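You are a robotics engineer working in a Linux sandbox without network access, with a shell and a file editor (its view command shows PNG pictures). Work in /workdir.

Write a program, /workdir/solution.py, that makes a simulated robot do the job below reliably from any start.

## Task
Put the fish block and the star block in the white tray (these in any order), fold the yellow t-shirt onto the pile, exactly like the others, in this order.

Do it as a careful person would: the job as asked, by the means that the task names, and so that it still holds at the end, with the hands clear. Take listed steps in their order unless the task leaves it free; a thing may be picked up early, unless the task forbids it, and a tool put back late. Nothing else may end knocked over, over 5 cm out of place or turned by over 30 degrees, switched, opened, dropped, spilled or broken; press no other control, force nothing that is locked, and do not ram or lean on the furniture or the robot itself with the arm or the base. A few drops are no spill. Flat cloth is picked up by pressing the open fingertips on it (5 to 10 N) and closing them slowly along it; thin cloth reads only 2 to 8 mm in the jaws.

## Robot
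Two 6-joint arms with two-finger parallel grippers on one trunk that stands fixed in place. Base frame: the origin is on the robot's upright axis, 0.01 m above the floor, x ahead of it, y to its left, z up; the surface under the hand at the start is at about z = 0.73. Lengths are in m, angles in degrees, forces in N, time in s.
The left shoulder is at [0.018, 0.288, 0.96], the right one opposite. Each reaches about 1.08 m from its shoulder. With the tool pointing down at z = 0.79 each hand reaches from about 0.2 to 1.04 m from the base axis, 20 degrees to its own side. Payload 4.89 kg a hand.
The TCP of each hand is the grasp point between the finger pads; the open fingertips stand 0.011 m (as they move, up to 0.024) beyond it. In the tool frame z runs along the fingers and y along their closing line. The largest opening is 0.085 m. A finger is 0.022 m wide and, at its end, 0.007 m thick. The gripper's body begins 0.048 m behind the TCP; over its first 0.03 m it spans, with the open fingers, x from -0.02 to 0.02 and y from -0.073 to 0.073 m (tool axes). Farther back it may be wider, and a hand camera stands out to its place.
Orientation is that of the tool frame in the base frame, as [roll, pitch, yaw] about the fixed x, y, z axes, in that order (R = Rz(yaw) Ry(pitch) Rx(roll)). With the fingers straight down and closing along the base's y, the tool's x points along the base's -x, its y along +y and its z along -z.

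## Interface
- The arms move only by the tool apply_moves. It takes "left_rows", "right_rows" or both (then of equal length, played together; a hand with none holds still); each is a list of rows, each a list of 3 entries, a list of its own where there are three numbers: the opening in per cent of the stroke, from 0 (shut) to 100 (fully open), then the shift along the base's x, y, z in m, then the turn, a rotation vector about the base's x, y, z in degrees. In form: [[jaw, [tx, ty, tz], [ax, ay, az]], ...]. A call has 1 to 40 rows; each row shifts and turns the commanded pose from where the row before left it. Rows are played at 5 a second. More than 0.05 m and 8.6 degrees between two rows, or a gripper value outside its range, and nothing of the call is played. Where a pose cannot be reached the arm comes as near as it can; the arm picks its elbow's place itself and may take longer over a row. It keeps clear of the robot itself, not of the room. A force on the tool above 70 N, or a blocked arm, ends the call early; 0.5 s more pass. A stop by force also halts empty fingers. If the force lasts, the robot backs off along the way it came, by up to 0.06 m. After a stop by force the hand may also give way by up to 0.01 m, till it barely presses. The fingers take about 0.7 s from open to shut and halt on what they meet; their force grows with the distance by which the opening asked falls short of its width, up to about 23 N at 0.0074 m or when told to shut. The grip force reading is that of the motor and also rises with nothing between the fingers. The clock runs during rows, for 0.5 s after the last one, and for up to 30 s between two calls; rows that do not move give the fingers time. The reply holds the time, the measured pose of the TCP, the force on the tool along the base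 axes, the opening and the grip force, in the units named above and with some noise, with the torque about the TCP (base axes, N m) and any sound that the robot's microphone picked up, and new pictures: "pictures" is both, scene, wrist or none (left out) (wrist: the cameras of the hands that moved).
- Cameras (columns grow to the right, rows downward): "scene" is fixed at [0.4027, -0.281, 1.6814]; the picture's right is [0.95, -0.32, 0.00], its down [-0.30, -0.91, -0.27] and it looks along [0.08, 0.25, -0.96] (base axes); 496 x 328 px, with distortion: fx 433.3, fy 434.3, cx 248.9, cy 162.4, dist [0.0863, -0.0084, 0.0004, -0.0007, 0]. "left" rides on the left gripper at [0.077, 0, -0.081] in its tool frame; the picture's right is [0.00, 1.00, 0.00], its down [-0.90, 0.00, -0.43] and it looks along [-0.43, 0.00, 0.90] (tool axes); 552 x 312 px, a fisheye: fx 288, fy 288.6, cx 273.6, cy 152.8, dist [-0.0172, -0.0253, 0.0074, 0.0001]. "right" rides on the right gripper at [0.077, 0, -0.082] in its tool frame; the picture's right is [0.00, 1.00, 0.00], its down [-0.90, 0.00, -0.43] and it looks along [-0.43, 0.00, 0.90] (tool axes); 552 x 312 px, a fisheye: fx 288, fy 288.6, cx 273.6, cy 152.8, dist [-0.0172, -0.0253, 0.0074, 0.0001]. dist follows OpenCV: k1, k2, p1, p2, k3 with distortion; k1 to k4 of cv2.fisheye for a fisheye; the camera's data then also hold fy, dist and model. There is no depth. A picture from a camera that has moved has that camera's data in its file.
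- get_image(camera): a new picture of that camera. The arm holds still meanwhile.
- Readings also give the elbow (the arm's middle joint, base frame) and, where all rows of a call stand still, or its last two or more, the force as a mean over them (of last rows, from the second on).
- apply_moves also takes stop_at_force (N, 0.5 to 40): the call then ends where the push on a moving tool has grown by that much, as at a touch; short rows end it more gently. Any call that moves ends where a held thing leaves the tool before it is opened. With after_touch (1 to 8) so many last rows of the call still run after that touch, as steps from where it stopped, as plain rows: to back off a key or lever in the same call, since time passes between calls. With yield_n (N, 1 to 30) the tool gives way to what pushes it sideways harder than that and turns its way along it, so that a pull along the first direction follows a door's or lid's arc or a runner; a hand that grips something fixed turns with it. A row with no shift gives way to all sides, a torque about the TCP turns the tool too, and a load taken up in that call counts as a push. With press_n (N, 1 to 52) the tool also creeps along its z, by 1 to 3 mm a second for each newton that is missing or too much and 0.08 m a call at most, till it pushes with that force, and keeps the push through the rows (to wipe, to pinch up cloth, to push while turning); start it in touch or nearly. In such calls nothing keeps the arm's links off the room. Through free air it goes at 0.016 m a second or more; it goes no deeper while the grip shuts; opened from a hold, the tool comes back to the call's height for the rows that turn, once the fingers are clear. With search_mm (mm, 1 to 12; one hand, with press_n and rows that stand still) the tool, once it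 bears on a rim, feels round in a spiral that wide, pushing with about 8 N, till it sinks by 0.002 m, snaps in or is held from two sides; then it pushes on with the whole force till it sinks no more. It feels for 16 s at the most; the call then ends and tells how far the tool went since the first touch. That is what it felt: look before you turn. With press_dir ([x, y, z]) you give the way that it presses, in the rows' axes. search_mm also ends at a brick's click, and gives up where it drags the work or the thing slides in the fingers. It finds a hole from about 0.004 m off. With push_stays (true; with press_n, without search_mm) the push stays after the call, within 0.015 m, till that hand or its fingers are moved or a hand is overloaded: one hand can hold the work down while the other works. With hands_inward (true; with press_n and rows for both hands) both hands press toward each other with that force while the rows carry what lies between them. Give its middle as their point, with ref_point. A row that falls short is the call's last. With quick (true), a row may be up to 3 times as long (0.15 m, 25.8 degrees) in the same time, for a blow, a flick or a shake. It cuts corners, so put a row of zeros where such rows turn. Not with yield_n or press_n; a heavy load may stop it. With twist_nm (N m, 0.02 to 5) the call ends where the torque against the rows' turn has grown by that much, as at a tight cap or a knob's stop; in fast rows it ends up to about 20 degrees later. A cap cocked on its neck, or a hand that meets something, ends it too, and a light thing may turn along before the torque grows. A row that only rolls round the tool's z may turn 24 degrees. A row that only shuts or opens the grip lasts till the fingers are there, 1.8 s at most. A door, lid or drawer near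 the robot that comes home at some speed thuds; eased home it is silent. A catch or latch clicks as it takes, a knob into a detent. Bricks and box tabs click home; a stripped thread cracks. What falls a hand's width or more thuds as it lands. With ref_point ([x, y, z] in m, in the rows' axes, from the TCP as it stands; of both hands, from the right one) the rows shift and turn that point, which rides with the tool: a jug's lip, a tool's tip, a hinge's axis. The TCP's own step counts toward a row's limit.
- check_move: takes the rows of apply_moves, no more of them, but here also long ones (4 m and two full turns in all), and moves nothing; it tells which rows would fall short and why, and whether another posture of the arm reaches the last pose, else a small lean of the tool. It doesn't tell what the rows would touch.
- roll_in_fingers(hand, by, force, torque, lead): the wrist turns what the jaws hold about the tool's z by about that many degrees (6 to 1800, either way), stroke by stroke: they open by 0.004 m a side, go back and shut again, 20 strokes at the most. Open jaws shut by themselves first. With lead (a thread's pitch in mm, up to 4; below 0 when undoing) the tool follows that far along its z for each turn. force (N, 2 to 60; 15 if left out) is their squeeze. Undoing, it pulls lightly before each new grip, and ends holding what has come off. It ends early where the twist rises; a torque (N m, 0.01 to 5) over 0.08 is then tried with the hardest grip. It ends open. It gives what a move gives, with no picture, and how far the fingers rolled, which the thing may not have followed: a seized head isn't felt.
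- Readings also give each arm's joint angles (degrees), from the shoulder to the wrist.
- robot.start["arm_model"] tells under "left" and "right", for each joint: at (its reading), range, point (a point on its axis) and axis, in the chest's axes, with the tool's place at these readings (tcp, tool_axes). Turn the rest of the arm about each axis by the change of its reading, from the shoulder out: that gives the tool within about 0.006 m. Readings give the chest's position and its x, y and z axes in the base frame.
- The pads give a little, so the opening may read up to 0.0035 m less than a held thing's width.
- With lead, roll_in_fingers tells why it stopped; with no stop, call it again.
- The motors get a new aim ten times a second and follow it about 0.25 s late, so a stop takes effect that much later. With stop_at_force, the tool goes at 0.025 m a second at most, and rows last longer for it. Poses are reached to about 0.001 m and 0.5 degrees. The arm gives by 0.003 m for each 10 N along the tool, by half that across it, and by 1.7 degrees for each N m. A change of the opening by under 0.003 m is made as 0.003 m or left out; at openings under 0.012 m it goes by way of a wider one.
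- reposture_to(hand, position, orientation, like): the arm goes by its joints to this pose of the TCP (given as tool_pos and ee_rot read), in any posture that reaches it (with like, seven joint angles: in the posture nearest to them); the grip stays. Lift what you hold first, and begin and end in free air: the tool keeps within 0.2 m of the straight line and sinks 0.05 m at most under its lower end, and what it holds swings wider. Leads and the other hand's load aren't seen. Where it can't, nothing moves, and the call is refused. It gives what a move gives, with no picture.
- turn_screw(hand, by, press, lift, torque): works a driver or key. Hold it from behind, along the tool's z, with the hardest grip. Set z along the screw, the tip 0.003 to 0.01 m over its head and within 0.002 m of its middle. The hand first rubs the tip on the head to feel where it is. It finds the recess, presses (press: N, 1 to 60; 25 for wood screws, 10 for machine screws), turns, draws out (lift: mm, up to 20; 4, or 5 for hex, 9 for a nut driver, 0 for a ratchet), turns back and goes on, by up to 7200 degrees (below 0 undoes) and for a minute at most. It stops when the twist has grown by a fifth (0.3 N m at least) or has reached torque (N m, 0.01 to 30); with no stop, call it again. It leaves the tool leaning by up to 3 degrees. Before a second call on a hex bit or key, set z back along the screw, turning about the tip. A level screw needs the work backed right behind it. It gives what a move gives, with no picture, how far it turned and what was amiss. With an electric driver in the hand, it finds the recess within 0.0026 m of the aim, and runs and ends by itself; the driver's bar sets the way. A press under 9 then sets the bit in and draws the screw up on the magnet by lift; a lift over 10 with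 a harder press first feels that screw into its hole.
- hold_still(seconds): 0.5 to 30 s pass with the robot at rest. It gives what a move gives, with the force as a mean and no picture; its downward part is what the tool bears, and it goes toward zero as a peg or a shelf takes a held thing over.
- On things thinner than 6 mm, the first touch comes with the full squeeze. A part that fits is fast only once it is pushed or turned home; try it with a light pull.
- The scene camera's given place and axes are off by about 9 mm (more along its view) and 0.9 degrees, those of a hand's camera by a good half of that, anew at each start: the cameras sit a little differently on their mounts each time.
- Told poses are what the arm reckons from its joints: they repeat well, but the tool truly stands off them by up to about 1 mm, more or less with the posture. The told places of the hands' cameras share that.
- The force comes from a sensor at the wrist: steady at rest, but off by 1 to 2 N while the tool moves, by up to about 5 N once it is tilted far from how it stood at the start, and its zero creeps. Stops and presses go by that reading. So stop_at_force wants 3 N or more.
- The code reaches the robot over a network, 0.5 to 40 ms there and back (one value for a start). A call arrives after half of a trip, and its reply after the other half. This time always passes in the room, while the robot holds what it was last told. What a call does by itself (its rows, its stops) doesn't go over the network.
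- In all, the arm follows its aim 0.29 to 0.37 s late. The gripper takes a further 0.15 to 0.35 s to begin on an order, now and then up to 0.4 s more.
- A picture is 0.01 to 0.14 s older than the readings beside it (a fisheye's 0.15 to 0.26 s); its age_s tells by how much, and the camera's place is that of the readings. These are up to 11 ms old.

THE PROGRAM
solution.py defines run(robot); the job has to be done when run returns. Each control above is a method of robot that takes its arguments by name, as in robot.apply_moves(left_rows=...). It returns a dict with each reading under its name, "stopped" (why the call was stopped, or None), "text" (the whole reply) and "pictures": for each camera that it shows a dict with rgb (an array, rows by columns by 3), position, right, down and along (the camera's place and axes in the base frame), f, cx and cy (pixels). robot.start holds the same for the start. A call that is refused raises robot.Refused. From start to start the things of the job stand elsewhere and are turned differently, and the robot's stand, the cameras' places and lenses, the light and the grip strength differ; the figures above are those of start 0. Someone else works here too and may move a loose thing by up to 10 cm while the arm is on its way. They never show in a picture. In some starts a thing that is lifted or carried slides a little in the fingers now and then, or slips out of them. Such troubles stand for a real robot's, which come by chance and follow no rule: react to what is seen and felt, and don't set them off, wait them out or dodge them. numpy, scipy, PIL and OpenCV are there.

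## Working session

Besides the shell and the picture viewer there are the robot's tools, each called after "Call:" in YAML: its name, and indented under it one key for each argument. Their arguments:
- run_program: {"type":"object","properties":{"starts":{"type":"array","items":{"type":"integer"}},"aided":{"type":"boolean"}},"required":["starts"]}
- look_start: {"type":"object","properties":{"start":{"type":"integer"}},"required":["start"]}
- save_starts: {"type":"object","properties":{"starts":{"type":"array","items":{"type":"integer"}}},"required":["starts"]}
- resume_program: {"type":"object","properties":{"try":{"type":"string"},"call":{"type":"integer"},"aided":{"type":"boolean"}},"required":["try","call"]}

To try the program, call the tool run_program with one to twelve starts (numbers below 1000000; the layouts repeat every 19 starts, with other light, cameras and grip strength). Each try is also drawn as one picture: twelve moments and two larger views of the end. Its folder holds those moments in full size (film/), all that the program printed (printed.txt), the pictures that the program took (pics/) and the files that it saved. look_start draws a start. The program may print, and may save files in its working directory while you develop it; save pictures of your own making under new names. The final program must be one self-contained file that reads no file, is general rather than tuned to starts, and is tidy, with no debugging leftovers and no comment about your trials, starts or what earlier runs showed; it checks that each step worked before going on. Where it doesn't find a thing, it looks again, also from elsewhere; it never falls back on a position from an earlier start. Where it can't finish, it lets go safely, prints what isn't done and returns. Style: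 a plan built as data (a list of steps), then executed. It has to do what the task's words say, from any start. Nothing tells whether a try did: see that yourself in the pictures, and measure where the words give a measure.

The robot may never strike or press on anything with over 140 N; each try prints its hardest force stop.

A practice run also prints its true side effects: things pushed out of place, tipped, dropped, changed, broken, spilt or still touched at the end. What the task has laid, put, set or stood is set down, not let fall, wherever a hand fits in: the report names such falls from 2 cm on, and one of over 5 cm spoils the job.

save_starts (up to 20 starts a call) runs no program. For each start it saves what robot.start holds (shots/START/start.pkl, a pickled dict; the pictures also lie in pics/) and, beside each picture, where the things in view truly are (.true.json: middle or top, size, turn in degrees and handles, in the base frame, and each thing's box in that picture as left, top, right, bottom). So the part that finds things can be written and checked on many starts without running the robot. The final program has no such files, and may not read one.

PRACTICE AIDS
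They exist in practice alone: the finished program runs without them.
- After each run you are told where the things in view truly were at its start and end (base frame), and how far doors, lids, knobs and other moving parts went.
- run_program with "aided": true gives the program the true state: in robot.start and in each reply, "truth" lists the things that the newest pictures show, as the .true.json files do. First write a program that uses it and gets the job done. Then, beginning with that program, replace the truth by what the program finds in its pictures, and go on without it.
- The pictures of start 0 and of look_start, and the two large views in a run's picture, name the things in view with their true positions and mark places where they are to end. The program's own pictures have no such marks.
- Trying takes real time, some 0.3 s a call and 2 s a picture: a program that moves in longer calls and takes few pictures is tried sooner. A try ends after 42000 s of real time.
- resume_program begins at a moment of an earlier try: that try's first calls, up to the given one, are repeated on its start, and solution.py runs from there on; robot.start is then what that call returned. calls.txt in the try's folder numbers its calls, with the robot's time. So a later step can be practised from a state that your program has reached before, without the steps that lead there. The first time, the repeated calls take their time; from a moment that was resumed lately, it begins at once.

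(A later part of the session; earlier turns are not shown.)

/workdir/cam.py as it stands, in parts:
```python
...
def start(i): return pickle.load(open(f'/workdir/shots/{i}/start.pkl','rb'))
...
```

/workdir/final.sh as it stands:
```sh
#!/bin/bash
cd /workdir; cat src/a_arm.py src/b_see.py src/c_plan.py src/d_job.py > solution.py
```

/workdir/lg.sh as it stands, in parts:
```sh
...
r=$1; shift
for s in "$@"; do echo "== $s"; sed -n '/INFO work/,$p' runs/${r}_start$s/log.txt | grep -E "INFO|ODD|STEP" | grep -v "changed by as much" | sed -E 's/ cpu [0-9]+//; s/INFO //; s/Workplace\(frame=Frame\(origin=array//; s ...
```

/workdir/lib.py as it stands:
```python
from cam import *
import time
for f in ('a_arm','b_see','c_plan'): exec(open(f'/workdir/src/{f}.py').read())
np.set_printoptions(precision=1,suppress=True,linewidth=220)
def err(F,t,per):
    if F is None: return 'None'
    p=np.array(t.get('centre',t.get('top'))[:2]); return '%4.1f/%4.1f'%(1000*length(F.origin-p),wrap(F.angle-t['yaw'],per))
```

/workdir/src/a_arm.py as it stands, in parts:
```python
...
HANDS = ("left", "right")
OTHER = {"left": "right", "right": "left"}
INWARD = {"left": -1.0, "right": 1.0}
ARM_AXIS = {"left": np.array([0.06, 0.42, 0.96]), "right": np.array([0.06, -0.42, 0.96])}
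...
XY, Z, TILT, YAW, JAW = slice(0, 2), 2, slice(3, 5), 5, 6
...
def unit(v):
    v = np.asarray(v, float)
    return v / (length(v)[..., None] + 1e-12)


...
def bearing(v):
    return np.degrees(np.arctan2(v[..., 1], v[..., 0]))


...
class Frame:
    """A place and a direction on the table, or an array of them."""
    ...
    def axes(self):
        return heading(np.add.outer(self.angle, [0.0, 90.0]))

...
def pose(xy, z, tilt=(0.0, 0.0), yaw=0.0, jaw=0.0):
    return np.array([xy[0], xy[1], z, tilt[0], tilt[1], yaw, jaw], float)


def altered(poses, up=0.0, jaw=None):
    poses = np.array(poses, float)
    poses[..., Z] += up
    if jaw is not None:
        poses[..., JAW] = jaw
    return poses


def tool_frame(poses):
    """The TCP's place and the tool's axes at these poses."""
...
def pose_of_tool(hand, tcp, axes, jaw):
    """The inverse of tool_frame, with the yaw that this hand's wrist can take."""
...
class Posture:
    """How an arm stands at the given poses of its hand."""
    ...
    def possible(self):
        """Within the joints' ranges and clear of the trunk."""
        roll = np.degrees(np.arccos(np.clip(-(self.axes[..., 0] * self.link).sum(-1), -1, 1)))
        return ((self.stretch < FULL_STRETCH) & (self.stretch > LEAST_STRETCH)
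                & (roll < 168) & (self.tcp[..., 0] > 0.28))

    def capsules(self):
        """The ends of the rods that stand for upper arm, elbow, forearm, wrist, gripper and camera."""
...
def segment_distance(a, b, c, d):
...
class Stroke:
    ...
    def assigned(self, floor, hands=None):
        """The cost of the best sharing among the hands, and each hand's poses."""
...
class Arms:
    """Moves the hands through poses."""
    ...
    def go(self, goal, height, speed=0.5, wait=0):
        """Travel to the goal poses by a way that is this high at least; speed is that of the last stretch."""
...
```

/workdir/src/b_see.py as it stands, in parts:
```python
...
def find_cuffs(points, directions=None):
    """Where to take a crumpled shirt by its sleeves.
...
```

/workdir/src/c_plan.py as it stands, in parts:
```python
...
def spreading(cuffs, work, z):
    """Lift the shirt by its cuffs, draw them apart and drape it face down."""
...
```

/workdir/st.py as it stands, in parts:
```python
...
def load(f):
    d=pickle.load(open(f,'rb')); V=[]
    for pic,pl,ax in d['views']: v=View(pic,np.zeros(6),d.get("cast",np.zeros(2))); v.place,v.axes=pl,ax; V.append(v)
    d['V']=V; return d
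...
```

```bash
cd /workdir && ls runs/033_start5 | head -30; sed -n 74,80p runs/033_start5/calls.txt | cut -c1-300; cat fake.py
```

```text
c01.pkl
c02.pkl
c03.pkl
c04.pkl
c05.pkl
c06.pkl
c07.pkl
c08.pkl
calls.txt
film
film.png
log.txt
pics
printed.txt
solution.py
74 139.2 s apply_moves
75 141.7 s apply_moves
76 142.7 s apply_moves
77 144.3 s apply_moves
78 145.3 s apply_moves
79 146.2 s apply_moves
80 147.2 s apply_moves
# dry run of solution.py against a kinematic stand-in with stubbed perception: fake.py [stands]
import sys,os,pickle,numpy as np,io,contextlib,traceback
from scipy.spatial.transform import Rotation as Rot
from multiprocessing import Pool
sys.path.insert(0,'/workdir'); import cam,cv2
W=pickle.load(open('/workdir/worlds.pkl','rb'))
def one(i):
    os.makedirs(f'/tmp/dry_start{i}',exist_ok=True); os.chdir(f'/tmp/dry_start{i}'); open('log.txt','w')
    import solution as S
    w={n:S.Frame(*v) for n,v in W[i].items()}; tb=S.Table.__new__(S.Table); tb.z=.74; T=w['table']; J=[]; worst=[1,0]
    tb.patch=S.Patch(S.Frame(np.array([0.7, 0.0]), 0.0), 1.25, 0.005); tb.normals=S.heading(T.angle+np.arange(4)*90.); tb.offsets=tb.normals@T.origin-[0,0,1.2,.81]
    class Fake:
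        class Refused(Exception): pass
        def __init__(s): s.start=cam.start(i if os.path.exists(f'/workdir/shots/{i}') else 5); s.s=dict(s.start); s.s['text']='t: 0'
        def apply_moves(s,**k):
            s.s['stopped']=None; Q={}
            for h in S.HANDS:
                p=np.array(s.s[h+'_tool_pos']); R=Rot.from_euler('xyz',s.s[h+'_ee_rot'],degrees=True); m=3 if k.get('quick') else 1; Q[h]=[]
                for j,d,r in k.get(h+'_rows',[]):
                    assert np.linalg.norm(d)<=.05*m and np.linalg.norm(r)<=8.6*m,(d,r)
                    p=p+d; R=Rot.from_rotvec(r,degrees=True)*R; n=len(k[h+'_rows']); s.s[h+'_width']={40:.046,0:.004}.get(j,j*.00085); Q[h].append(S.pose_of_tool(h,p,R.as_matrix(),j))
                    if 'stop_at_force' in k and Q[h][-1][2]<.7401: s.s['stopped']='force'; break
                Q[h]=np.array(Q[h] or [J[0].arms.now[h]])
                if not S.Posture(h,Q[h]).possible().all(): print('IMPOSSIBLE',S.STEP[0],h,S.Posture(h,Q[h]).stretch.max().round(3))
                s.s[h+'_tool_pos']=p.tolist(); s.s[h+'_ee_rot']=R.as_euler('xyz',degrees=True).tolist()
            if S.arm_gap(Q).min()<.004: print('GAP %.3f'%S.arm_gap(Q).min(),S.STEP[0],S.arm_gap(Q).argmin(),n)
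            worst[0]=min(worst[0],S.arm_gap(Q).min()); s.s['t']+=.5+n/5; worst[1]=s.s['t']; return dict(s.s)
    S._wrap(S.Job,'__init__',lambda s,r,*a:J.append(s))
    class V:
        picture=place=axes=None; brightness=0
        def __init__(s,*a): pass
    S.View=V; S.colour_cast=lambda p:0; S.print_direction=lambda *a:J[0].pile.angle
    S.Job.snap=lambda s,h:V(); S.Table=lambda *a:tb; S.find_block=lambda v,t,n,near=None:J[0].blocks.get(n) or w[n]
    S.find_yellow_things=lambda *a:[w['stock'].origin,w['heap'].origin]; S.calibrate=lambda *a:(J[0].mounts,0)
    cur=lambda n:(lambda F:S.Frame(F.origin,F.angle))(getattr(J[0],n).frame if getattr(J[0],n) else w[n])
    S.find_tray=lambda v,t,g,size,sp:cur('white' if size is S.WHITE_TRAY else 'stock'); S.find_pile=lambda *a:(cur('stock'),cur('stock'))
    G=S.Patch(S.Frame(np.zeros(2),0),.45,.0015).points.reshape(-1,2); a,l=G.T; done=[]
    S._wrap(S.Job,'handle_cloth',lambda s,r,k:len(k.tracks)>1 and done.append(S.STEP[0])); fc=S.find_cuffs; S.find_cuffs=lambda p,d=None:fc(p) if d is None else S.reachable_cuffs(fc(p))
    def cloth(*x):
        if 'spread the shirt' not in done: return w['heap'].at(G[S.length(G)<np.interp(S.bearing(G),np.arange(0,360,10),S.HEAP_RADII,period=360)])
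        k=J[0].work; s=S.near_side(k); m=(a>-.01+.4*np.maximum(abs(l)-.055,0))&(a<.365)&((abs(l)<.143)|(abs(l)<.183)&(a<.14)); d=0
        m,d={'spread the shirt':((a>.04)&(a<.3)&((abs(l)<.143)|(abs(l)<.22)&(a<.1)),0),'lay the shirt flat':(m,0),'slide the shirt within easy reach':(m,d),'fold the first side in':(m&(s*l<.088),d+.018*s),
             'fold the second side in':(m&(abs(l)<.088),d)}.get(done[-1],((abs(l)<.088)&(a>.18)&(a<.375),d))
        return k.at(G[m]+[0,d]) if 'pile' not in done[-1] else J[0].pile.at(G[m]-[.278,0])
    S.find_cloth=cloth; out=io.StringIO()
    with contextlib.redirect_stdout(out):
        try: S.run(Fake())
        except Exception: print(traceback.format_exc()[-700:])
    return '%d gap %.3f t %.0f '%(i,*worst)+' | '.join(x for x in out.getvalue().split('\n') if x and not(x.startswith('Not done') and x.count(':')==1))
if __name__=='__main__':
    with Pool(2,maxtasksperchild=1) as P:
        for o in P.imap(one,[int(a) for a in sys.argv[1:]] or list(W)): print(o)
```

```bash
cd /workdir && cat > t18.py <<'E'
import pickle,numpy as np,solution as S
np.set_printoptions(precision=3,suppress=True,linewidth=200)
d=pickle.load(open('runs/033_start5/c02.pkl','rb')); print(d['step'],d['work'])
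cuffs=S.find_cuffs(d['points'].astype(float)); w=S.Frame(*d['work'][:2])
c,tr=S.spreading(cuffs,w,d['z']).assigned(d['z'])
for h in tr: print(h,tr[h][-1])
for up in (0,.05,.1,.11):
    q={h:S.altered(tr[h][-1],up,35.) for h in tr}
    a,b=(e[:,None,:] for e in S.Posture('left',q['left']).capsules()); c,e2=(e[None,:,:] for e in S.Posture('right',q['right']).capsules())
    G=S.segment_distance(a,b,c,e2)-S.Posture.RADII[:,None]-S.Posture.RADII
    k=np.argsort(G,None)[:4]; print(up,S.tool_frame(q['right'])[0],[(np.unravel_index(i,G.shape),G.ravel()[i].round(4)) for i in k])
E
python t18.py | sed 's/np.int64//g; s/np.float64//g'
```

```text
spread the shirt (array([0.56, 0.18]), (-97.5), 0)
left [   0.765    0.113    0.741    0.       0.    -142.5      0.   ]
right [ 0.344  0.168  0.741  0.     0.    -7.5    0.   ]
0 [0.344 0.168 0.764] [(((0), (5)), (0.0724)), (((0), (4)), (0.0874)), (((1), (5)), (0.1064)), (((0), (3)), (0.1126))]
0.05 [0.344 0.168 0.814] [(((0), (5)), (0.0552)), (((0), (4)), (0.0694)), (((1), (5)), (0.0789)), (((0), (3)), (0.0979))]
0.1 [0.344 0.168 0.864] [(((0), (5)), (0.0387)), (((1), (5)), (0.0501)), (((0), (4)), (0.0521)), (((1), (4)), (0.0691))]
0.11 [0.344 0.168 0.874] [(((0), (5)), (0.0354)), (((1), (5)), (0.0443)), (((0), (4)), (0.0486)), (((1), (4)), (0.0631))]
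```

```bash
cd /workdir && ls runs | grep 013; grep -n "check_move" -B25 -A12 runs/013*/solution.py | tail -60; head -c 1500 runs/013*/printed.txt; ls runs/013*
```

```text
013_start0
013_start1
runs/013_start0/solution.py-108-    for t in range(0,60,2):
runs/013_start0/solution.py-109-        R=turn(np.cross(heading(a),UP),t)@R0
runs/013_start0/solution.py-110-        if arm(h,tcp(tip,R),R)<D: break
runs/013_start0/solution.py-111-    return R
runs/013_start0/solution.py-112-def at(h,tip,*a,**k):
runs/013_start0/solution.py-113-    R=reach(h,tip,*a,**k); return tcp(tip,R),R
runs/013_start0/solution.py-114-def run(robot):
runs/013_start0/solution.py-115-    b=Bot(robot); rng=np.random.default_rng(START); out=[]; t0=time.time()
runs/013_start0/solution.py-116-    def rows(h,poses):
runs/013_start0/solution.py-117-        p,R=b.p[h],b.R[h]; o=[]
runs/013_start0/solution.py-118-        for q,S in poses:
runs/013_start0/solution.py-119-            o.append([float(b.jaw[h]),(q-p).tolist(),Rot.from_matrix(S@R.T).as_rotvec(degrees=True).tolist()]); p,R=q,S
runs/013_start0/solution.py-120-        return o
runs/013_start0/solution.py-121-    b.path([{'left':([.55,.35,1.0],down(0),45 if START%2 else 0),'right':([.55,-.35,1.0],down(0),45 if START%2 else 0)}])
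runs/013_start0/solution.py-122-    while time.time()-t0<150:
runs/013_start0/solution.py-123-        if len(out)%4<3:
runs/013_start0/solution.py-124-            c=np.array([rng.uniform(.45,.8),rng.uniform(-.25,.25),rng.uniform(.76,.95)]); a=90+rng.uniform(-90,90); d=heading(a)
runs/013_start0/solution.py-125-            P={}
runs/013_start0/solution.py-126-            for h,s in(('left',1),('right',-1)):
runs/013_start0/solution.py-127-                R=down(bearing(c-AXIS[h])+rng.uniform(-100,100),-rng.uniform(0,15),a+90-90*s+rng.uniform(-90,90))
runs/013_start0/solution.py-128-                P[h]=[(c+s*d*(.18-.005*k),R) for k in range(34)]
runs/013_start0/solution.py-129-        else:
runs/013_start0/solution.py-130-            h=SIDES[rng.integers(2)]; s=1 if h=='left' else -1
runs/013_start0/solution.py-131-            c=np.array([.48,s*rng.uniform(-.1,.4),rng.uniform(.76,1.15)]); R=down(-s*45+rng.uniform(-100,100),rng.uniform(0,20),rng.uniform(0,360))
runs/013_start0/solution.py-132-            P={h:[(c-[.01*k,0,0],R) for k in range(34)]}
runs/013_start0/solution.py:133:        try: r=robot.check_move(**{h+'_rows':rows(h,P[h]) for h in P})
runs/013_start0/solution.py-134-        except robot.Refused as e: r={'text':'REF '+str(e)}
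runs/013_start0/solution.py-135-        out.append((P,{k:v for k,v in r.items() if k!='pictures'}))
runs/013_start0/solution.py-136-    pickle.dump(out,open('chk.pkl','wb')); print(len(out))
--
runs/013_start1/solution.py-108-    for t in range(0,60,2):
runs/013_start1/solution.py-109-        R=turn(np.cross(heading(a),UP),t)@R0
runs/013_start1/solution.py-110-        if arm(h,tcp(tip,R),R)<D: break
runs/013_start1/solution.py-111-    return R
runs/013_start1/solution.py-112-def at(h,tip,*a,**k):
runs/013_start1/solution.py-113-    R=reach(h,tip,*a,**k); return tcp(tip,R),R
runs/013_start1/solution.py-114-def run(robot):
runs/013_start1/solution.py-115-    b=Bot(robot); rng=np.random.default_rng(START); out=[]; t0=time.time()
runs/013_start1/solution.py-116-    def rows(h,poses):
runs/013_start1/solution.py-117-        p,R=b.p[h],b.R[h]; o=[]
runs/013_start1/solution.py-118-        for q,S in poses:
runs/013_start1/solution.py-119-            o.append([float(b.jaw[h]),(q-p).tolist(),Rot.from_matrix(S@R.T).as_rotvec(degrees=True).tolist()]); p,R=q,S
runs/013_start1/solution.py-120-        return o
runs/013_start1/solution.py-121-    b.path([{'left':([.55,.35,1.0],down(0),45 if START%2 else 0),'right':([.55,-.35,1.0],down(0),45 if START%2 else 0)}])
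runs/013_start1/solution.py-122-    while time.time()-t0<150:
runs/013_start1/solution.py-123-        if len(out)%4<3:
runs/013_start1/solution.py-124-            c=np.array([rng.uniform(.45,.8),rng.uniform(-.25,.25),rng.uniform(.76,.95)]); a=90+rng.uniform(-90,90); d=heading(a)
runs/013_start1/solution.py-125-            P={}
runs/013_start1/solution.py-126-            for h,s in(('left',1),('right',-1)):
runs/013_start1/solution.py-127-                R=down(bearing(c-AXIS[h])+rng.uniform(-100,100),-rng.uniform(0,15),a+90-90*s+rng.uniform(-90,90))
runs/013_start1/solution.py-128-                P[h]=[(c+s*d*(.18-.005*k),R) for k in range(34)]
runs/013_start1/solution.py-129-        else:
runs/013_start1/solution.py-130-            h=SIDES[rng.integers(2)]; s=1 if h=='left' else -1
runs/013_start1/solution.py-131-            c=np.array([.48,s*rng.uniform(-.1,.4),rng.uniform(.76,1.15)]); R=down(-s*45+rng.uniform(-100,100),rng.uniform(0,20),rng.uniform(0,360))
runs/013_start1/solution.py-132-            P={h:[(c-[.01*k,0,0],R) for k in range(34)]}
runs/013_start1/solution.py:133:        try: r=robot.check_move(**{h+'_rows':rows(h,P[h]) for h in P})
runs/013_start1/solution.py-134-        except robot.Refused as e: r={'text':'REF '+str(e)}
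runs/013_start1/solution.py-135-        out.append((P,{k:v for k,v in r.items() if k!='pictures'}))
runs/013_start1/solution.py-136-    pickle.dump(out,open('chk.pkl','wb')); print(len(out))
==> runs/013_start0/printed.txt <==
960

==> runs/013_start1/printed.txt <==
972
runs/013_start0:
calls.txt
chk.pkl
film
film.png
log.txt
pics
printed.txt
solution.py

runs/013_start1:
calls.txt
chk.pkl
film
film.png
log.txt
pics
printed.txt
solution.py
```

```bash
cd /workdir && python - <<'E'
import pickle
o=pickle.load(open('runs/013_start0/chk.pkl','rb'))
for P,r in o[:3]: print(r)
E
cat > src/e4.py <<'E'

import time,pickle,os
def gaps(q):
    a,b=(e[...,:,None,:] for e in Posture('left',q['left']).capsules()); c,d=(e[...,None,:,:] for e in Posture('right',q['right']).capsules())
    return segment_distance(a,b,c,d)-Posture.RADII[:,None]-Posture.RADII
def run(robot):
    arms=Arms(robot); rng=np.random.default_rng(int(os.getcwd().split('start')[-1])); out=[]; t0=time.time()
    arms.go({h:pose((.55,-.35*INWARD[h]),1.0,jaw=35.) for h in HANDS},.9)
    while time.time()-t0<200:
        H=HANDS[rng.integers(2)]; M=OTHER[H]; s=-INWARD[H]
        def rp(h,xy,z): return pose(xy,z,rng.normal(size=2)*10,bearing(np.array(xy)-ARM_AXIS[h][XY])+rng.uniform(-130,130),35.)
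        qh=rp(H,(rng.uniform(.4,.9),s*rng.uniform(-.3,.3)),rng.uniform(.75,1.1)); qm=rp(M,(rng.uniform(.3,.55),s*rng.uniform(-.15,.35)),rng.uniform(.75,1.15))
        d=unit(rng.normal(size=3)); T={H:np.tile(qh,(36,1)),M:qm+np.outer(np.arange(36)*.004,np.r_[d,0,0,0,0])}
        if not all(Posture(h,T[h][[0,-1]]).possible().all() for h in HANDS) or T[M][:,2].min()<.74 or T[M][:,0].min()<.31: continue
        G=gaps({h:T[h][[0,-1]] for h in HANDS})
        if G[0].min()<.06 or G[1].min()>0 or min(np.unravel_index(G[1].argmin(),G[1].shape))>1: continue
        rows={}
        for h in HANDS:
            p,R=tool_frame(np.r_[[arms.now[h]],T[h]]); rows[h+'_rows']=[[35.,a,b] for a,b in zip(np.diff(p,axis=0).tolist(),Rotation.from_matrix(R[1:]@R[:-1].transpose(0,2,1)).as_rotvec(degrees=True).tolist())]
        try: r=robot.check_move(**rows)
        except robot.Refused as e: r={'text':'REF '+str(e)}
        out.append((T,r['text']))
    pickle.dump(out,open('chk.pkl','wb')); print(len(out))
E
cat src/a_arm.py src/e4.py > solution.py
```

```text
{'stopped': None, 'text': 'left hand would fall short: row 1, 2, 3, 4, 5, 6, 7, 8, 9, 10, 11, 12, 13, 14 (row 1: joint 3 at its end (1 is at the shoulder); short by 0.072 m and 3.0 degrees; another posture of the arm reaches the last pose)', 'left hand would fall short': 'row 1, 2, 3, 4, 5, 6, 7, 8, 9, 10, 11, 12, 13, 14 (row 1: joint 3 at its end (1 is at the shoulder); short by 0.072 m and 3.0 degrees; another posture of the arm reaches the last pose)', 'truth': [{'name': 'fish block', 'centre': [0.74, -0.067, 0.744], 'size': [0.046, 0.046, 0.028], 'yaw': 130.0, 'tilt': 0, 'foot_top_z': [0.73, 0.758]}, {'name': 'white tray', 'top': [0.607, -0.126, 0.734], 'size': [0.16, 0.14], 'yaw': 135.0}, {'name': 'star block', 'centre': [0.65, 0.019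, 0.744], 'size': [0.046, 0.046, 0.028], 'yaw': 164.0, 'tilt': 0, 'foot_top_z': [0.73, 0.758]}, {'name': 'yellow t-shirt', 'centre': [0.457, -0.282, 0.764], 'corners': [[0.416, -0.38, 0.733], [0.559, -0.344, 0.739], [0.478, -0.178, 0.739], [0.355, -0.263, 0.745]], 'top_z': 0.846, 'own_corners': [[0.508, -0.194, 0.734], [0.437, -0.253, 0.732], [0.357, -0.274, 0.734], [0.546, -0.331, 0.731]], 'lies_open': 0.23, 'neck': [0.413, -0.376, 0.741]}, {'name': 'boat block', 'centre': [0.551, -0.119, 0.748], 'size': [0.046, 0.046, 0.028], 'yaw': 135.0, 'tilt': 0, 'foot_top_z': [0.734, 0.762]}, {'name': 'print block tray', 'centre': [0.607, -0.126, 0.736], 'size': [0.17, 0.15, 0.011], 'yaw': 135.0, 'tilt': 0, 'foot_top_z': [0.73, 0.741]}]}
{'stopped': None, 'text': 'left hand would fall short: row 1, 2, 3, 4, 5, 6, 7, 8, 9, 10, 11, 12, 13, 14, 15, 16, 17, 18, 19, 20, 21, 22, 23, 24, 25, 26, 27, 28, 29, 30, 31, 32, 33, 34 (row 1: joint 3 at its end (1 is at the shoulder); short by 0.19 m and 1.0 degrees; no clear posture reaches the last pose from here; it does with the tool turned by [-21.0, -22.0, 1.0] degrees about the base axes)', 'left hand would fall short': 'row 1, 2, 3, 4, 5, 6, 7, 8, 9, 10, 11, 12, 13, 14, 15, 16, 17, 18, 19, 20, 21, 22, 23, 24, 25, 26, 27, 28, 29, 30, 31, 32, 33, 34 (row 1: joint 3 at its end (1 is at the shoulder); short by 0.19 m and 1.0 degrees; no clear posture reaches the last pose from here; it does with the tool turned by [-21.0, -22.0, 1.0] degrees about the base axes)', 'truth': [{'name': 'fish block', 'centre': [0.74, -0.067, 0.744], 'size': [0.046, 0.046, 0.028], 'yaw': 130.0, 'tilt': 0, 'foot_top_z': [0.73, 0.758]}, {'name': 'white tray', 'top': [0.607, -0.126, 0.734], 'size': [0.16, 0.14], 'yaw': 135.0}, {'name': 'star block', 'centre': [0.65,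 0.019, 0.744], 'size': [0.046, 0.046, 0.028], 'yaw': 164.0, 'tilt': 0, 'foot_top_z': [0.73, 0.758]}, {'name': 'yellow t-shirt', 'centre': [0.457, -0.282, 0.764], 'corners': [[0.416, -0.38, 0.733], [0.559, -0.344, 0.739], [0.478, -0.178, 0.739], [0.355, -0.263, 0.745]], 'top_z': 0.846, 'own_corners': [[0.508, -0.194, 0.734], [0.437, -0.253, 0.732], [0.357, -0.274, 0.734], [0.546, -0.331, 0.731]], 'lies_open': 0.23, 'neck': [0.413, -0.376, 0.741]}, {'name': 'boat block', 'centre': [0.551, -0.119, 0.748], 'size': [0.046, 0.046, 0.028], 'yaw': 135.0, 'tilt': 0, 'foot_top_z': [0.734, 0.762]}, {'name': 'print block tray', 'centre': [0.607, -0.126, 0.736], 'size': [0.17, 0.15, 0.011], 'yaw': 135.0, 'tilt': 0, 'foot_top_z': [0.73, 0.741]}]}
{'stopped': None, 'text': 'left hand would fall short: row 31 (row 31: the arm would meet the other arm; short by 0.005 m and 0.0 degrees; another posture of the arm reaches the last pose)', 'left hand would fall short': 'row 31 (row 31: the arm would meet the other arm; short by 0.005 m and 0.0 degrees; another posture of the arm reaches the last pose)', 'truth': [{'name': 'fish block', 'centre': [0.74, -0.067, 0.744], 'size': [0.046, 0.046, 0.028], 'yaw': 130.0, 'tilt': 0, 'foot_top_z': [0.73, 0.758]}, {'name': 'white tray', 'top': [0.607, -0.126, 0.734], 'size': [0.16, 0.14], 'yaw': 135.0}, {'name': 'star block', 'centre': [0.65, 0.019, 0.744], 'size': [0.046, 0.046, 0.028], 'yaw': 164.0, 'tilt': 0, 'foot_top_z': [0.73, 0.758]}, {'name': 'yellow t-shirt', 'centre': [0.457, -0.282, 0.764], 'corners': [[0.416, -0.38, 0.733], [0.559, -0.344, 0.739], [0.478, -0.178, 0.739], [0.355, -0.263, 0.745]], 'top_z': 0.846, 'own_corners': [[0.508, -0.194, 0.734], [0.437, -0.253, 0.732], [0.357, -0.274, 0.734], [0.546, -0.331, 0.731]], 'lies_open': 0.23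, 'neck': [0.413, -0.376, 0.741]}, {'name': 'boat block', 'centre': [0.551, -0.119, 0.748], 'size': [0.046, 0.046, 0.028], 'yaw': 135.0, 'tilt': 0, 'foot_top_z': [0.734, 0.762]}, {'name': 'print block tray', 'centre': [0.607, -0.126, 0.736], 'size': [0.17, 0.15, 0.011], 'yaw': 135.0, 'tilt': 0, 'foot_top_z': [0.73, 0.741]}]}
```

Call:
run_program:
  starts: [5,24]
  aided: true

```text
start 5: the program ran to its end; ended at 85 s after 463 calls; force stops 0; side effects: none; picture: runs/034_start5/film.png
truly, at the start (base frame, m): fish block middle [0.512, 0.181, 0.746], turned 179.0 degrees; white tray top [0.47, 0.035, 0.736], turned -179.0 degrees; star block middle [0.383, 0.163, 0.746], turned 156.0 degrees; yellow t-shirt middle [0.469, -0.171, 0.765], its own corners (two of the hem, then the upper outer ends) [[0.438, -0.074, 0.735], [0.434, -0.166, 0.733], [0.397, -0.24, 0.736], [0.565, -0.137, 0.733]], the middle of its top edge [0.51, -0.266, 0.742], 23% lying open
truly, at the end (base frame, m): fish block middle [0.512, 0.181, 0.746], turned 179.0 degrees; white tray top [0.47, 0.035, 0.736], turned -179.0 degrees; star block middle [0.383, 0.163, 0.746], turned 156.0 degrees; yellow t-shirt middle [0.469, -0.171, 0.765], its own corners (two of the hem, then the upper outer ends) [[0.438, -0.074, 0.735], [0.434, -0.166, 0.733], [0.397, -0.24, 0.736], [0.565, -0.137, 0.733]], the middle of its top edge [0.51, -0.266, 0.742], 23% lying open; print block tray middle [0.47, 0.035, 0.737], turned -179.0 degrees
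462

start 24: the program ran to its end; ended at 77 s after 466 calls; force stops 0; side effects: none; picture: runs/034_start24/film.png
truly, at the start (base frame, m): fish block middle [0.512, 0.181, 0.764], turned 179.0 degrees; white tray top [0.47, 0.035, 0.754], turned -179.0 degrees; star block middle [0.383, 0.163, 0.764], turned 156.0 degrees; yellow t-shirt middle [0.469, -0.171, 0.783], its own corners (two of the hem, then the upper outer ends) [[0.438, -0.074, 0.753], [0.434, -0.166, 0.751], [0.397, -0.24, 0.754], [0.565, -0.137, 0.751]], the middle of its top edge [0.51, -0.266, 0.76], 23% lying open; print block tray middle [0.47, 0.035, 0.755], turned -179.0 degrees; boat block middle [0.426, -0.001, 0.768], turned -179.0 degrees
truly, at the end (base frame, m): fish block middle [0.512, 0.181, 0.764], turned 179.0 degrees; white tray top [0.47, 0.035, 0.754], turned -179.0 degrees; star block middle [0.383, 0.163, 0.764], turned 156.0 degrees; yellow t-shirt middle [0.469, -0.171, 0.783], its own corners (two of the hem, then the upper outer ends) [[0.438, -0.074, 0.753], [0.434, -0.166, 0.751], [0.397, -0.24, 0.754], [0.565, -0.137, 0.751]], the middle of its top edge [0.51, -0.266, 0.76], 23% lying open; print block tray middle [0.47, 0.035, 0.755], turned -179.0 degrees; boat block middle [0.426, -0.001, 0.768], turned -179.0 degrees
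465
```

```bash
cd /workdir && ./final.sh && cat > t19.py <<'E'
import pickle,numpy as np,solution as S,re,collections
np.set_printoptions(precision=3,suppress=True,linewidth=200)
def gaps(q):
    a,b=(e[...,:,None,:] for e in S.Posture('left',q['left']).capsules()); c,d=(e[...,None,:,:] for e in S.Posture('right',q['right']).capsules())
    return S.segment_distance(a,b,c,d)-S.Posture.RADII[:,None]-S.Posture.RADII
O=sum([pickle.load(open(f'runs/034_start{s}/chk.pkl','rb')) for s in (5,24)],[])
B=[];early=[];free=[]
for T,t in O:
    if 'short' not in t: free.append(gaps(T).min()); continue
    if 'other arm' not in t or 'joint' in t or 'body' in t: continue
    k=min(int(x) for x in re.findall(r'\(row (\d+)',t))-1
    q={h:T[h][k] for h in T}
    (early if k==0 else B).append(q)
if __name__=='__main__':
    print(len(B),len(early),len(free),np.percentile(free,[0,25,50,75,100]))
    D=collections.defaultdict(list)
    for q in B:
        G=gaps(q); D[tuple(sorted(map(int,np.unravel_index(G.argmin(),G.shape))))].append(G.min())
    for k in sorted(D): print(k,len(D[k]),np.percentile(D[k],[0,10,50,90,100]))
    for q in early[:10]:
        G=gaps(q); print(np.unravel_index(G.argmin(),G.shape),G.min())
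E
python t19.py
```

```text
877 33 1 [-0.002 -0.002 -0.002 -0.002 -0.002]
(0, 4) 45 [-0.005 -0.003  0.009  0.036  0.041]
(0, 5) 74 [-0.006  0.005  0.033  0.047  0.054]
(0, 6) 4 [0.031 0.033 0.04  0.042 0.043]
(0, 8) 9 [-0.013  0.012  0.025  0.038  0.042]
(1, 2) 1 [0.026 0.026 0.026 0.026 0.026]
(1, 3) 1 [0.007 0.007 0.007 0.007 0.007]
(1, 4) 109 [0.003 0.006 0.017 0.032 0.042]
(1, 5) 437 [0.001 0.01  0.025 0.043 0.063]
(1, 6) 70 [0.007 0.012 0.023 0.04  0.049]
(1, 7) 8 [0.01  0.011 0.023 0.031 0.032]
(1, 8) 110 [-0.003  0.006  0.018  0.035  0.044]
(2, 5) 9 [0.013 0.014 0.02  0.028 0.03 ]
(np.int64(1), np.int64(8)) 0.06819078718090191
(np.int64(4), np.int64(2)) 0.06218514834374251
(np.int64(6), np.int64(1)) 0.060090853917190774
(np.int64(2), np.int64(2)) 0.061423614399854505
(np.int64(2), np.int64(2)) 0.07501383709646264
(np.int64(1), np.int64(8)) 0.07407026439258929
(np.int64(4), np.int64(2)) 0.07781167937736436
(np.int64(2), np.int64(2)) 0.10796868027424533
(np.int64(2), np.int64(2)) 0.06341368550320539
(np.int64(2), np.int64(5)) 0.0646164328956933
```

```bash
cd /workdir && cat > t20.py <<'E'
from t19 import *
from scipy import optimize
Q={h:np.array([q[h] for q in B]) for h in S.HANDS}
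P={h:S.Posture(h,Q[h]) for h in Q}; C={h:P[h].capsules() for h in Q}
def g(x,full=False):
    R=S.Posture.RADII.copy(); R[0]=x[1]; R[1]=x[4]; R[2]=x[5]; c={}
    for h in Q:
        a,b=[e.copy() for e in C[h]]; p=P[h]; el=a[:,2].copy()
        a[:,0]=S.ARM_AXIS[h]+x[0]*p.inward; b[:,0]=el+x[0]*p.inward
        a[:,1]=el+x[2]*p.inward; b[:,1]=el+x[3]*p.inward
        if len(x)>6: a[:,5]=p.wrist-x[6]*p.axes[...,2]
        c[h]=a,b
    G=S.segment_distance(*[e[:,:,None] for e in c['left']],*[e[:,None] for e in c['right']])-R[:,None]-R
    return G if full else G.min((1,2))
for x0 in ([.138,.07,.147,0,.07,.045],[.138,.07,.147,0,.07,.045,.02]):
    r=optimize.least_squares(g,x0,loss='soft_l1',f_scale=.004); print(r.x,np.percentile(g(r.x),[0,2,10,50,90,98,100]))
    D=collections.defaultdict(list)
    for G in g(r.x,True): D[tuple(sorted(map(int,np.unravel_index(G.argmin(),G.shape))))].append(G.min())
    for k in sorted(D): print(k,len(D[k]),np.percentile(D[k],[0,10,50,90,100]))
import cam
s=cam.start(5)
for h in S.HANDS:
    print(h,s[h+'_elbow'])
    from scipy.spatial.transform import Rotation
    q=S.pose_of_tool(h,np.array(s[h+'_tool_pos']),Rotation.from_euler('xyz',s[h+'_ee_rot'],degrees=True).as_matrix(),100.)
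    a,b=S.Posture(h,q).capsules(); print(np.c_[a,b][:6])
print(s['arm_model']['left'])
E
python t20.py
```

```text
[ 0.15   0.074  0.21  -0.108  0.035  0.053] [-0.044 -0.023 -0.013  0.     0.014  0.021  0.03 ]
(0, 2) 3 [-0.007 -0.006 -0.004 -0.004 -0.004]
(0, 4) 190 [-0.031 -0.017 -0.001  0.013  0.021]
(0, 5) 335 [-0.041 -0.012  0.003  0.017  0.025]
(0, 6) 45 [-0.012 -0.009 -0.002  0.012  0.02 ]
(0, 7) 5 [-0.009 -0.009 -0.002  0.005  0.008]
(0, 8) 92 [-0.044 -0.015 -0.004  0.008  0.012]
(1, 4) 9 [-0.007 -0.007 -0.003  0.003  0.004]
(1, 5) 131 [-0.012 -0.008  0.     0.013  0.03 ]
(1, 6) 19 [-0.012 -0.007 -0.002  0.007  0.012]
(1, 7) 4 [-0.007 -0.004  0.004  0.006  0.006]
(1, 8) 27 [-0.016 -0.014 -0.004  0.009  0.012]
(2, 2) 5 [-0.009 -0.008 -0.004  0.     0.   ]
(2, 4) 1 [0.026 0.026 0.026 0.026 0.026]
(2, 5) 10 [0.    0.001 0.007 0.008 0.011]
(2, 6) 1 [-0.01 -0.01 -0.01 -0.01 -0.01]
[0.17  0.063 0.17  0.052 0.063 0.047 0.045] [-0.057 -0.021 -0.011  0.     0.011  0.017  0.029]
(0, 2) 3 [0.001 0.002 0.004 0.008 0.009]
(0, 4) 131 [-0.025 -0.012 -0.005  0.013  0.026]
(0, 5) 243 [-0.057 -0.012 -0.     0.009  0.029]
(0, 6) 36 [-0.014 -0.008  0.006  0.013  0.017]
(0, 7) 3 [-0.003 -0.003 -0.     0.01   0.012]
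(0, 8) 78 [-0.044 -0.011  0.002  0.01   0.015]
(1, 3) 1 [0.008 0.008 0.008 0.008 0.008]
(1, 4) 34 [-0.013 -0.012 -0.003  0.011  0.026]
(1, 5) 234 [-0.019 -0.008  0.001  0.011  0.023]
(1, 6) 35 [-0.01  -0.007  0.002  0.009  0.016]
(1, 7) 7 [-0.002 -0.001  0.003  0.011  0.016]
(1, 8) 45 [-0.016 -0.012 -0.004  0.006  0.011]
(2, 2) 3 [0.001 0.002 0.005 0.006 0.006]
(2, 5) 24 [-0.017 -0.012 -0.005  0.008  0.016]
left [0.1777, 0.428, 1.3678]
[[0.077 0.283 0.96  0.195 0.298 1.368]
 [0.196 0.289 1.368 0.177 0.438 1.368]
 [0.177 0.435 1.368 0.557 0.475 1.279]
 [0.555 0.495 1.279 0.572 0.356 1.279]
 [0.553 0.347 1.279 0.672 0.362 1.279]
 [0.672 0.362 1.299 0.672 0.362 1.137]]
right [0.154, -0.4139, 1.374]
[[ 0.062 -0.282  0.96   0.156 -0.283  1.374]
 [ 0.156 -0.274  1.374  0.154 -0.424  1.374]
 [ 0.154 -0.421  1.374  0.538 -0.42   1.297]
 [ 0.538 -0.44   1.297  0.54  -0.3    1.297]
 [ 0.52  -0.293  1.297  0.64  -0.294  1.297]
 [ 0.64  -0.294  1.317  0.64  -0.294  1.155]]
{'at': [-7.17, 16.15, 0.0, 86.95, 103.07, 90.03, -7.1], 'range': [[-170.0, 170.0], [-95.0, 112.0], [0.0, 0.0], [2.0, 164.0], [-66.0, 273.0], [-170.0, 170.0], [-175.0, 175.0]], 'point': [[0.06, 0.42, 0.0], [0.0772, 0.2831, 0.0], [0.0772, 0.2831, 0.0], [0.1782, 0.4278, 0.4082], [0.557, 0.4754, 0.3194], [0.5728, 0.3494, 0.3194], [0.672, 0.362, 0.2193]], 'axis': [[0.0, 0.0, -1.0], [-0.1248, 0.9922, 0.0], [0.0, 0.0, 0.0], [-0.1248, 0.9922, 0.0], [0.1248, -0.9922, 0.0], [0.9922, 0.1248, -0.0005], [0.0006, -0.0005, 1.0]], 'slides': [False, False, False, False, False, False, False], 'tcp': [0.6719, 0.362, 0.0773], 'tool_axes': [[-1.0, -0.0011, 0.0006], [-0.0011, 1.0, 0.0005], [-0.0006, 0.0005, -1.0]]}
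```

```bash
cd /workdir && python - <<'E' 2>&1 | tail -8
exec(open('t20.py').read().split('for x0')[0])
for x in ([.138,.05,.147,0,.055,.04],[.15,.08,.15,0,.075,.04],[.15,.082,.18,0,.07,.04],[.16,.075,.16,0,.075,.04],[.16,.078,.16,0,.07,.04],[.155,.08,.155,0,.07,.04]):
    print(x,np.percentile(g(x),[0,2,10,50,90,98,100]),(g(x)>.007).mean())
E
```

```text
[0.138, 0.05, 0.147, 0, 0.055, 0.04] [-0.013 -0.001  0.007  0.023  0.04   0.049  0.063] 0.9053591790193842
[0.15, 0.08, 0.15, 0, 0.075, 0.04] [-0.051 -0.029 -0.019 -0.004  0.011  0.016  0.03 ] 0.19156214367160776
[0.15, 0.082, 0.18, 0, 0.07, 0.04] [-0.053 -0.031 -0.023 -0.01   0.006  0.011  0.019] 0.06727480045610035
[0.16, 0.075, 0.16, 0, 0.075, 0.04] [-0.053 -0.026 -0.018 -0.004  0.01   0.015  0.026] 0.1790193842645382
[0.16, 0.078, 0.16, 0, 0.07, 0.04] [-0.056 -0.029 -0.021 -0.007  0.008  0.013  0.023] 0.11630558722919042
[0.155, 0.08, 0.155, 0, 0.07, 0.04] [-0.054 -0.031 -0.021 -0.006  0.008  0.014  0.025] 0.12770809578107184
```

```bash
cd /workdir && cat t4.py | head -40; time python t4.py 2>&1 | cut -c1-200
```

```text
from lib import *
from multiprocessing import Pool
import sys
W=pickle.load(open('worlds.pkl','rb'))
def world(i,z=.74):
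    w={n:Frame(*v) for n,v in W[i].items()}; tb=Table.__new__(Table); tb.z=z; T=w['table']
    tb.patch=Patch(Frame(np.array([0.7, 0.0]), 0.0), 1.25, 0.005); tb.normals=heading(T.angle+np.arange(4)*90.); tb.offsets=tb.normals@T.origin-[0,0,1.2,.81]
    return w,tb
def px(p): return np.int32(np.round(np.stack([(1.0-p[...,1])/.0065,(1.5-p[...,0])/.0065],-1)))
def one(i):
    w,tb=world(i); t0=time.time(); im=np.full((215,307,3),255,'u1'); poly=lambda P,c:cv2.polylines(im,[cv2.convexHull(px(P))],True,c)
    poly(w['table'].at(rectangle([1.2,.81])+[.6,.405]),(0,0,0)); cv2.putText(im,str(i),(3,15),0,.6,(255,0,0),2); o=[i]
    white=Tray(WHITE_TRAY,w['white'],w['white'],[]); stock=Tray(STOCK_TRAY,w['stock'],w['stock'],STOCK_GRIPS); B={n:w[n] for n in BLOCK_COLOURS}
    heap=w['heap'].at(heading(np.arange(0,360,10))*HEAP_RADII[:,None]); cuffs=reachable_cuffs(w['heap'].at(HEAP_CUFFS))
    for P in(heap,white.outline(),stock.outline()): poly(P,(120,120,120))
    try:
        for n in('fish','star'):
            (h,t),=stowing(B[n],white.frame,[B[m] for m in B if m!=n],tb.z).items(); B[n]=Frame(t[-1,XY],white.frame.angle)
        white.grips=free_grips(white.frame,B.values())
        wp,park=arrangement(tb,white,stock,heap,cuffs); work=wp; o+=[(100*work.origin).round(),work.angle,'effort %.0f'%effort(wp,cuffs,tb.z),'%.0fs'%(time.time()-t0)]
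        poly(wp.at(WORK_OUTLINE),(220,180,0)); poly(park.at(rectangle(WHITE_TRAY)),(0,0,255))
        def dr(tr,goal,obs,c):
            for k in range(5):
                if length(tr.frame.origin-goal.origin)<.003 and abs(wrap(tr.frame.angle-goal.angle))<1: break
                (h,t),=dragging(tb,tr,goal,obs).items(); g=tr.frame.local(t[0,XY]); a=tr.frame.angle+t[-1,YAW]-t[0,YAW]; tr.frame=Frame(Frame(t[-1,XY],a).at(-g),a)
                cv2.polylines(im,[px(t)],False,c); o.append('%s%.0f/%.0f'%(h[0],length(t[0,TILT]),t[-1,YAW]-t[0,YAW]))
            o.append('|')
        dr(white,park,np.r_[heap,stock.outline()],(0,0,255)); dock=dock_of(wp); poly(dock.at(rectangle(STOCK_TRAY)),(255,0,0))
        dr(stock,dock,np.r_[white.outline(),work.at(rectangle([.195,.176],5)+[.28,0])],(255,0,0)); dr(stock,stock.home,white.outline(),(0,180,0)); dr(white,white.home,stock.outline(),(0,200,200))
    except Trouble as e: o.append(str(e))
    return im,o
if __name__=='__main__':
    R=Pool(2).map(one,[int(a) for a in sys.argv[1:]] or list(W),1)
    for im,o in R: print(*o)
    show([r[0] for r in R],5)
0 [ 80. -12.] -157.5 effort 43 13s r0/0 | r0/4 | r0/-4 | r0/0 |
1 [56. 34.] -60.0 effort 67 9s l4/0 | l0/-36 | l0/36 | l4/0 |
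2 [80. -8.] 150.0 effort 51 13s l0/0 | r42/0 r0/-96 | r4/96 r38/0 | l0/0 |
3 there is no room on the table where both hands can fold
4 [46. 24.] -37.5 effort 46 14s l0/0 | l0/-26 | l0/26 | l0/0 |
5 [44. 10.] -30.0 effort 37 17s r0/0 | l0/41 | l0/-41 | r0/0 |
6 [66.  0.] -105.0 effort 56 13s r0/0 | r4/-52 | r4/52 | r0/0 |
7 [ 80. -14.] -157.5 effort 47 11s l0/0 | r0/-27 | r0/27 | l0/0 |
8 [48. 22.] -52.5 effort 45 15s r0/0 | l0/-4 | l0/4 | r0/0 |
9 [54. 32.] -52.5 effort 68 10s l0/0 | l0/-29 | l0/29 | l0/0 |
10 [50. 12.] -45.0 effort 51 13s l0/0 | l0/-7 | l0/7 | l0/0 |
11 [ 80. -14.] -157.5 effort 47 9s r0/0 | r0/20 | r0/-20 | r0/0 |
12 [48. 26.] -52.5 effort 50 15s r0/0 | l0/-4 | l2/4 | r0/0 |
13 [80. -8.] -172.5 effort 38 16s l0/0 | r0/-24 | r0/24 | l0/0 |
14 [ 82. -12.] -165.0 effort 42 12s r0/0 | r0/-13 | r0/13 | r2/0 |
15 [76. -6.] 142.5 effort 46 14s l0/0 | r6/-102 | r4/102 | l0/0 |
16 [ 80. -12.] -165.0 effort 37 14s r2/0 | r0/-28 | r0/28 | l0/0 |
17 [56. 30.] -60.0 effort 56 11s l0/0 | l6/11 | l4/-11 | l0/0 |
18 [ 78. -12.] -165.0 effort 37 14s r2/0 | r0/-50 | r0/50 | l0/0 |
40 [46. 26.] -37.5 effort 57 11s l0/0 | l0/-14 | l0/14 | l0/0 |
48 [76. 34.] -75.0 effort 229 3s l0/0 | a tray is out of reach, or its way is not free
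64 [78. 22.] 165.0 effort 65 7s l0/0 | l30/0 l0/-110 | l0/110 l28/0 | l0/0 |
72 [72. 10.] -165.0 effort 39 14s r0/0 | l0/-94 | l0/94 | r0/0 |
22 [62. -6.] -112.5 effort 67 14s r0/0 | r2/-6 | r0/6 | r0/0 |
29 [ 76. -12.] 97.5 effort 84 10s l0/0 | a tray is out of reach, or its way is not free
real	2m34.349s
user	4m43.607s
sys	0m15.217s
```

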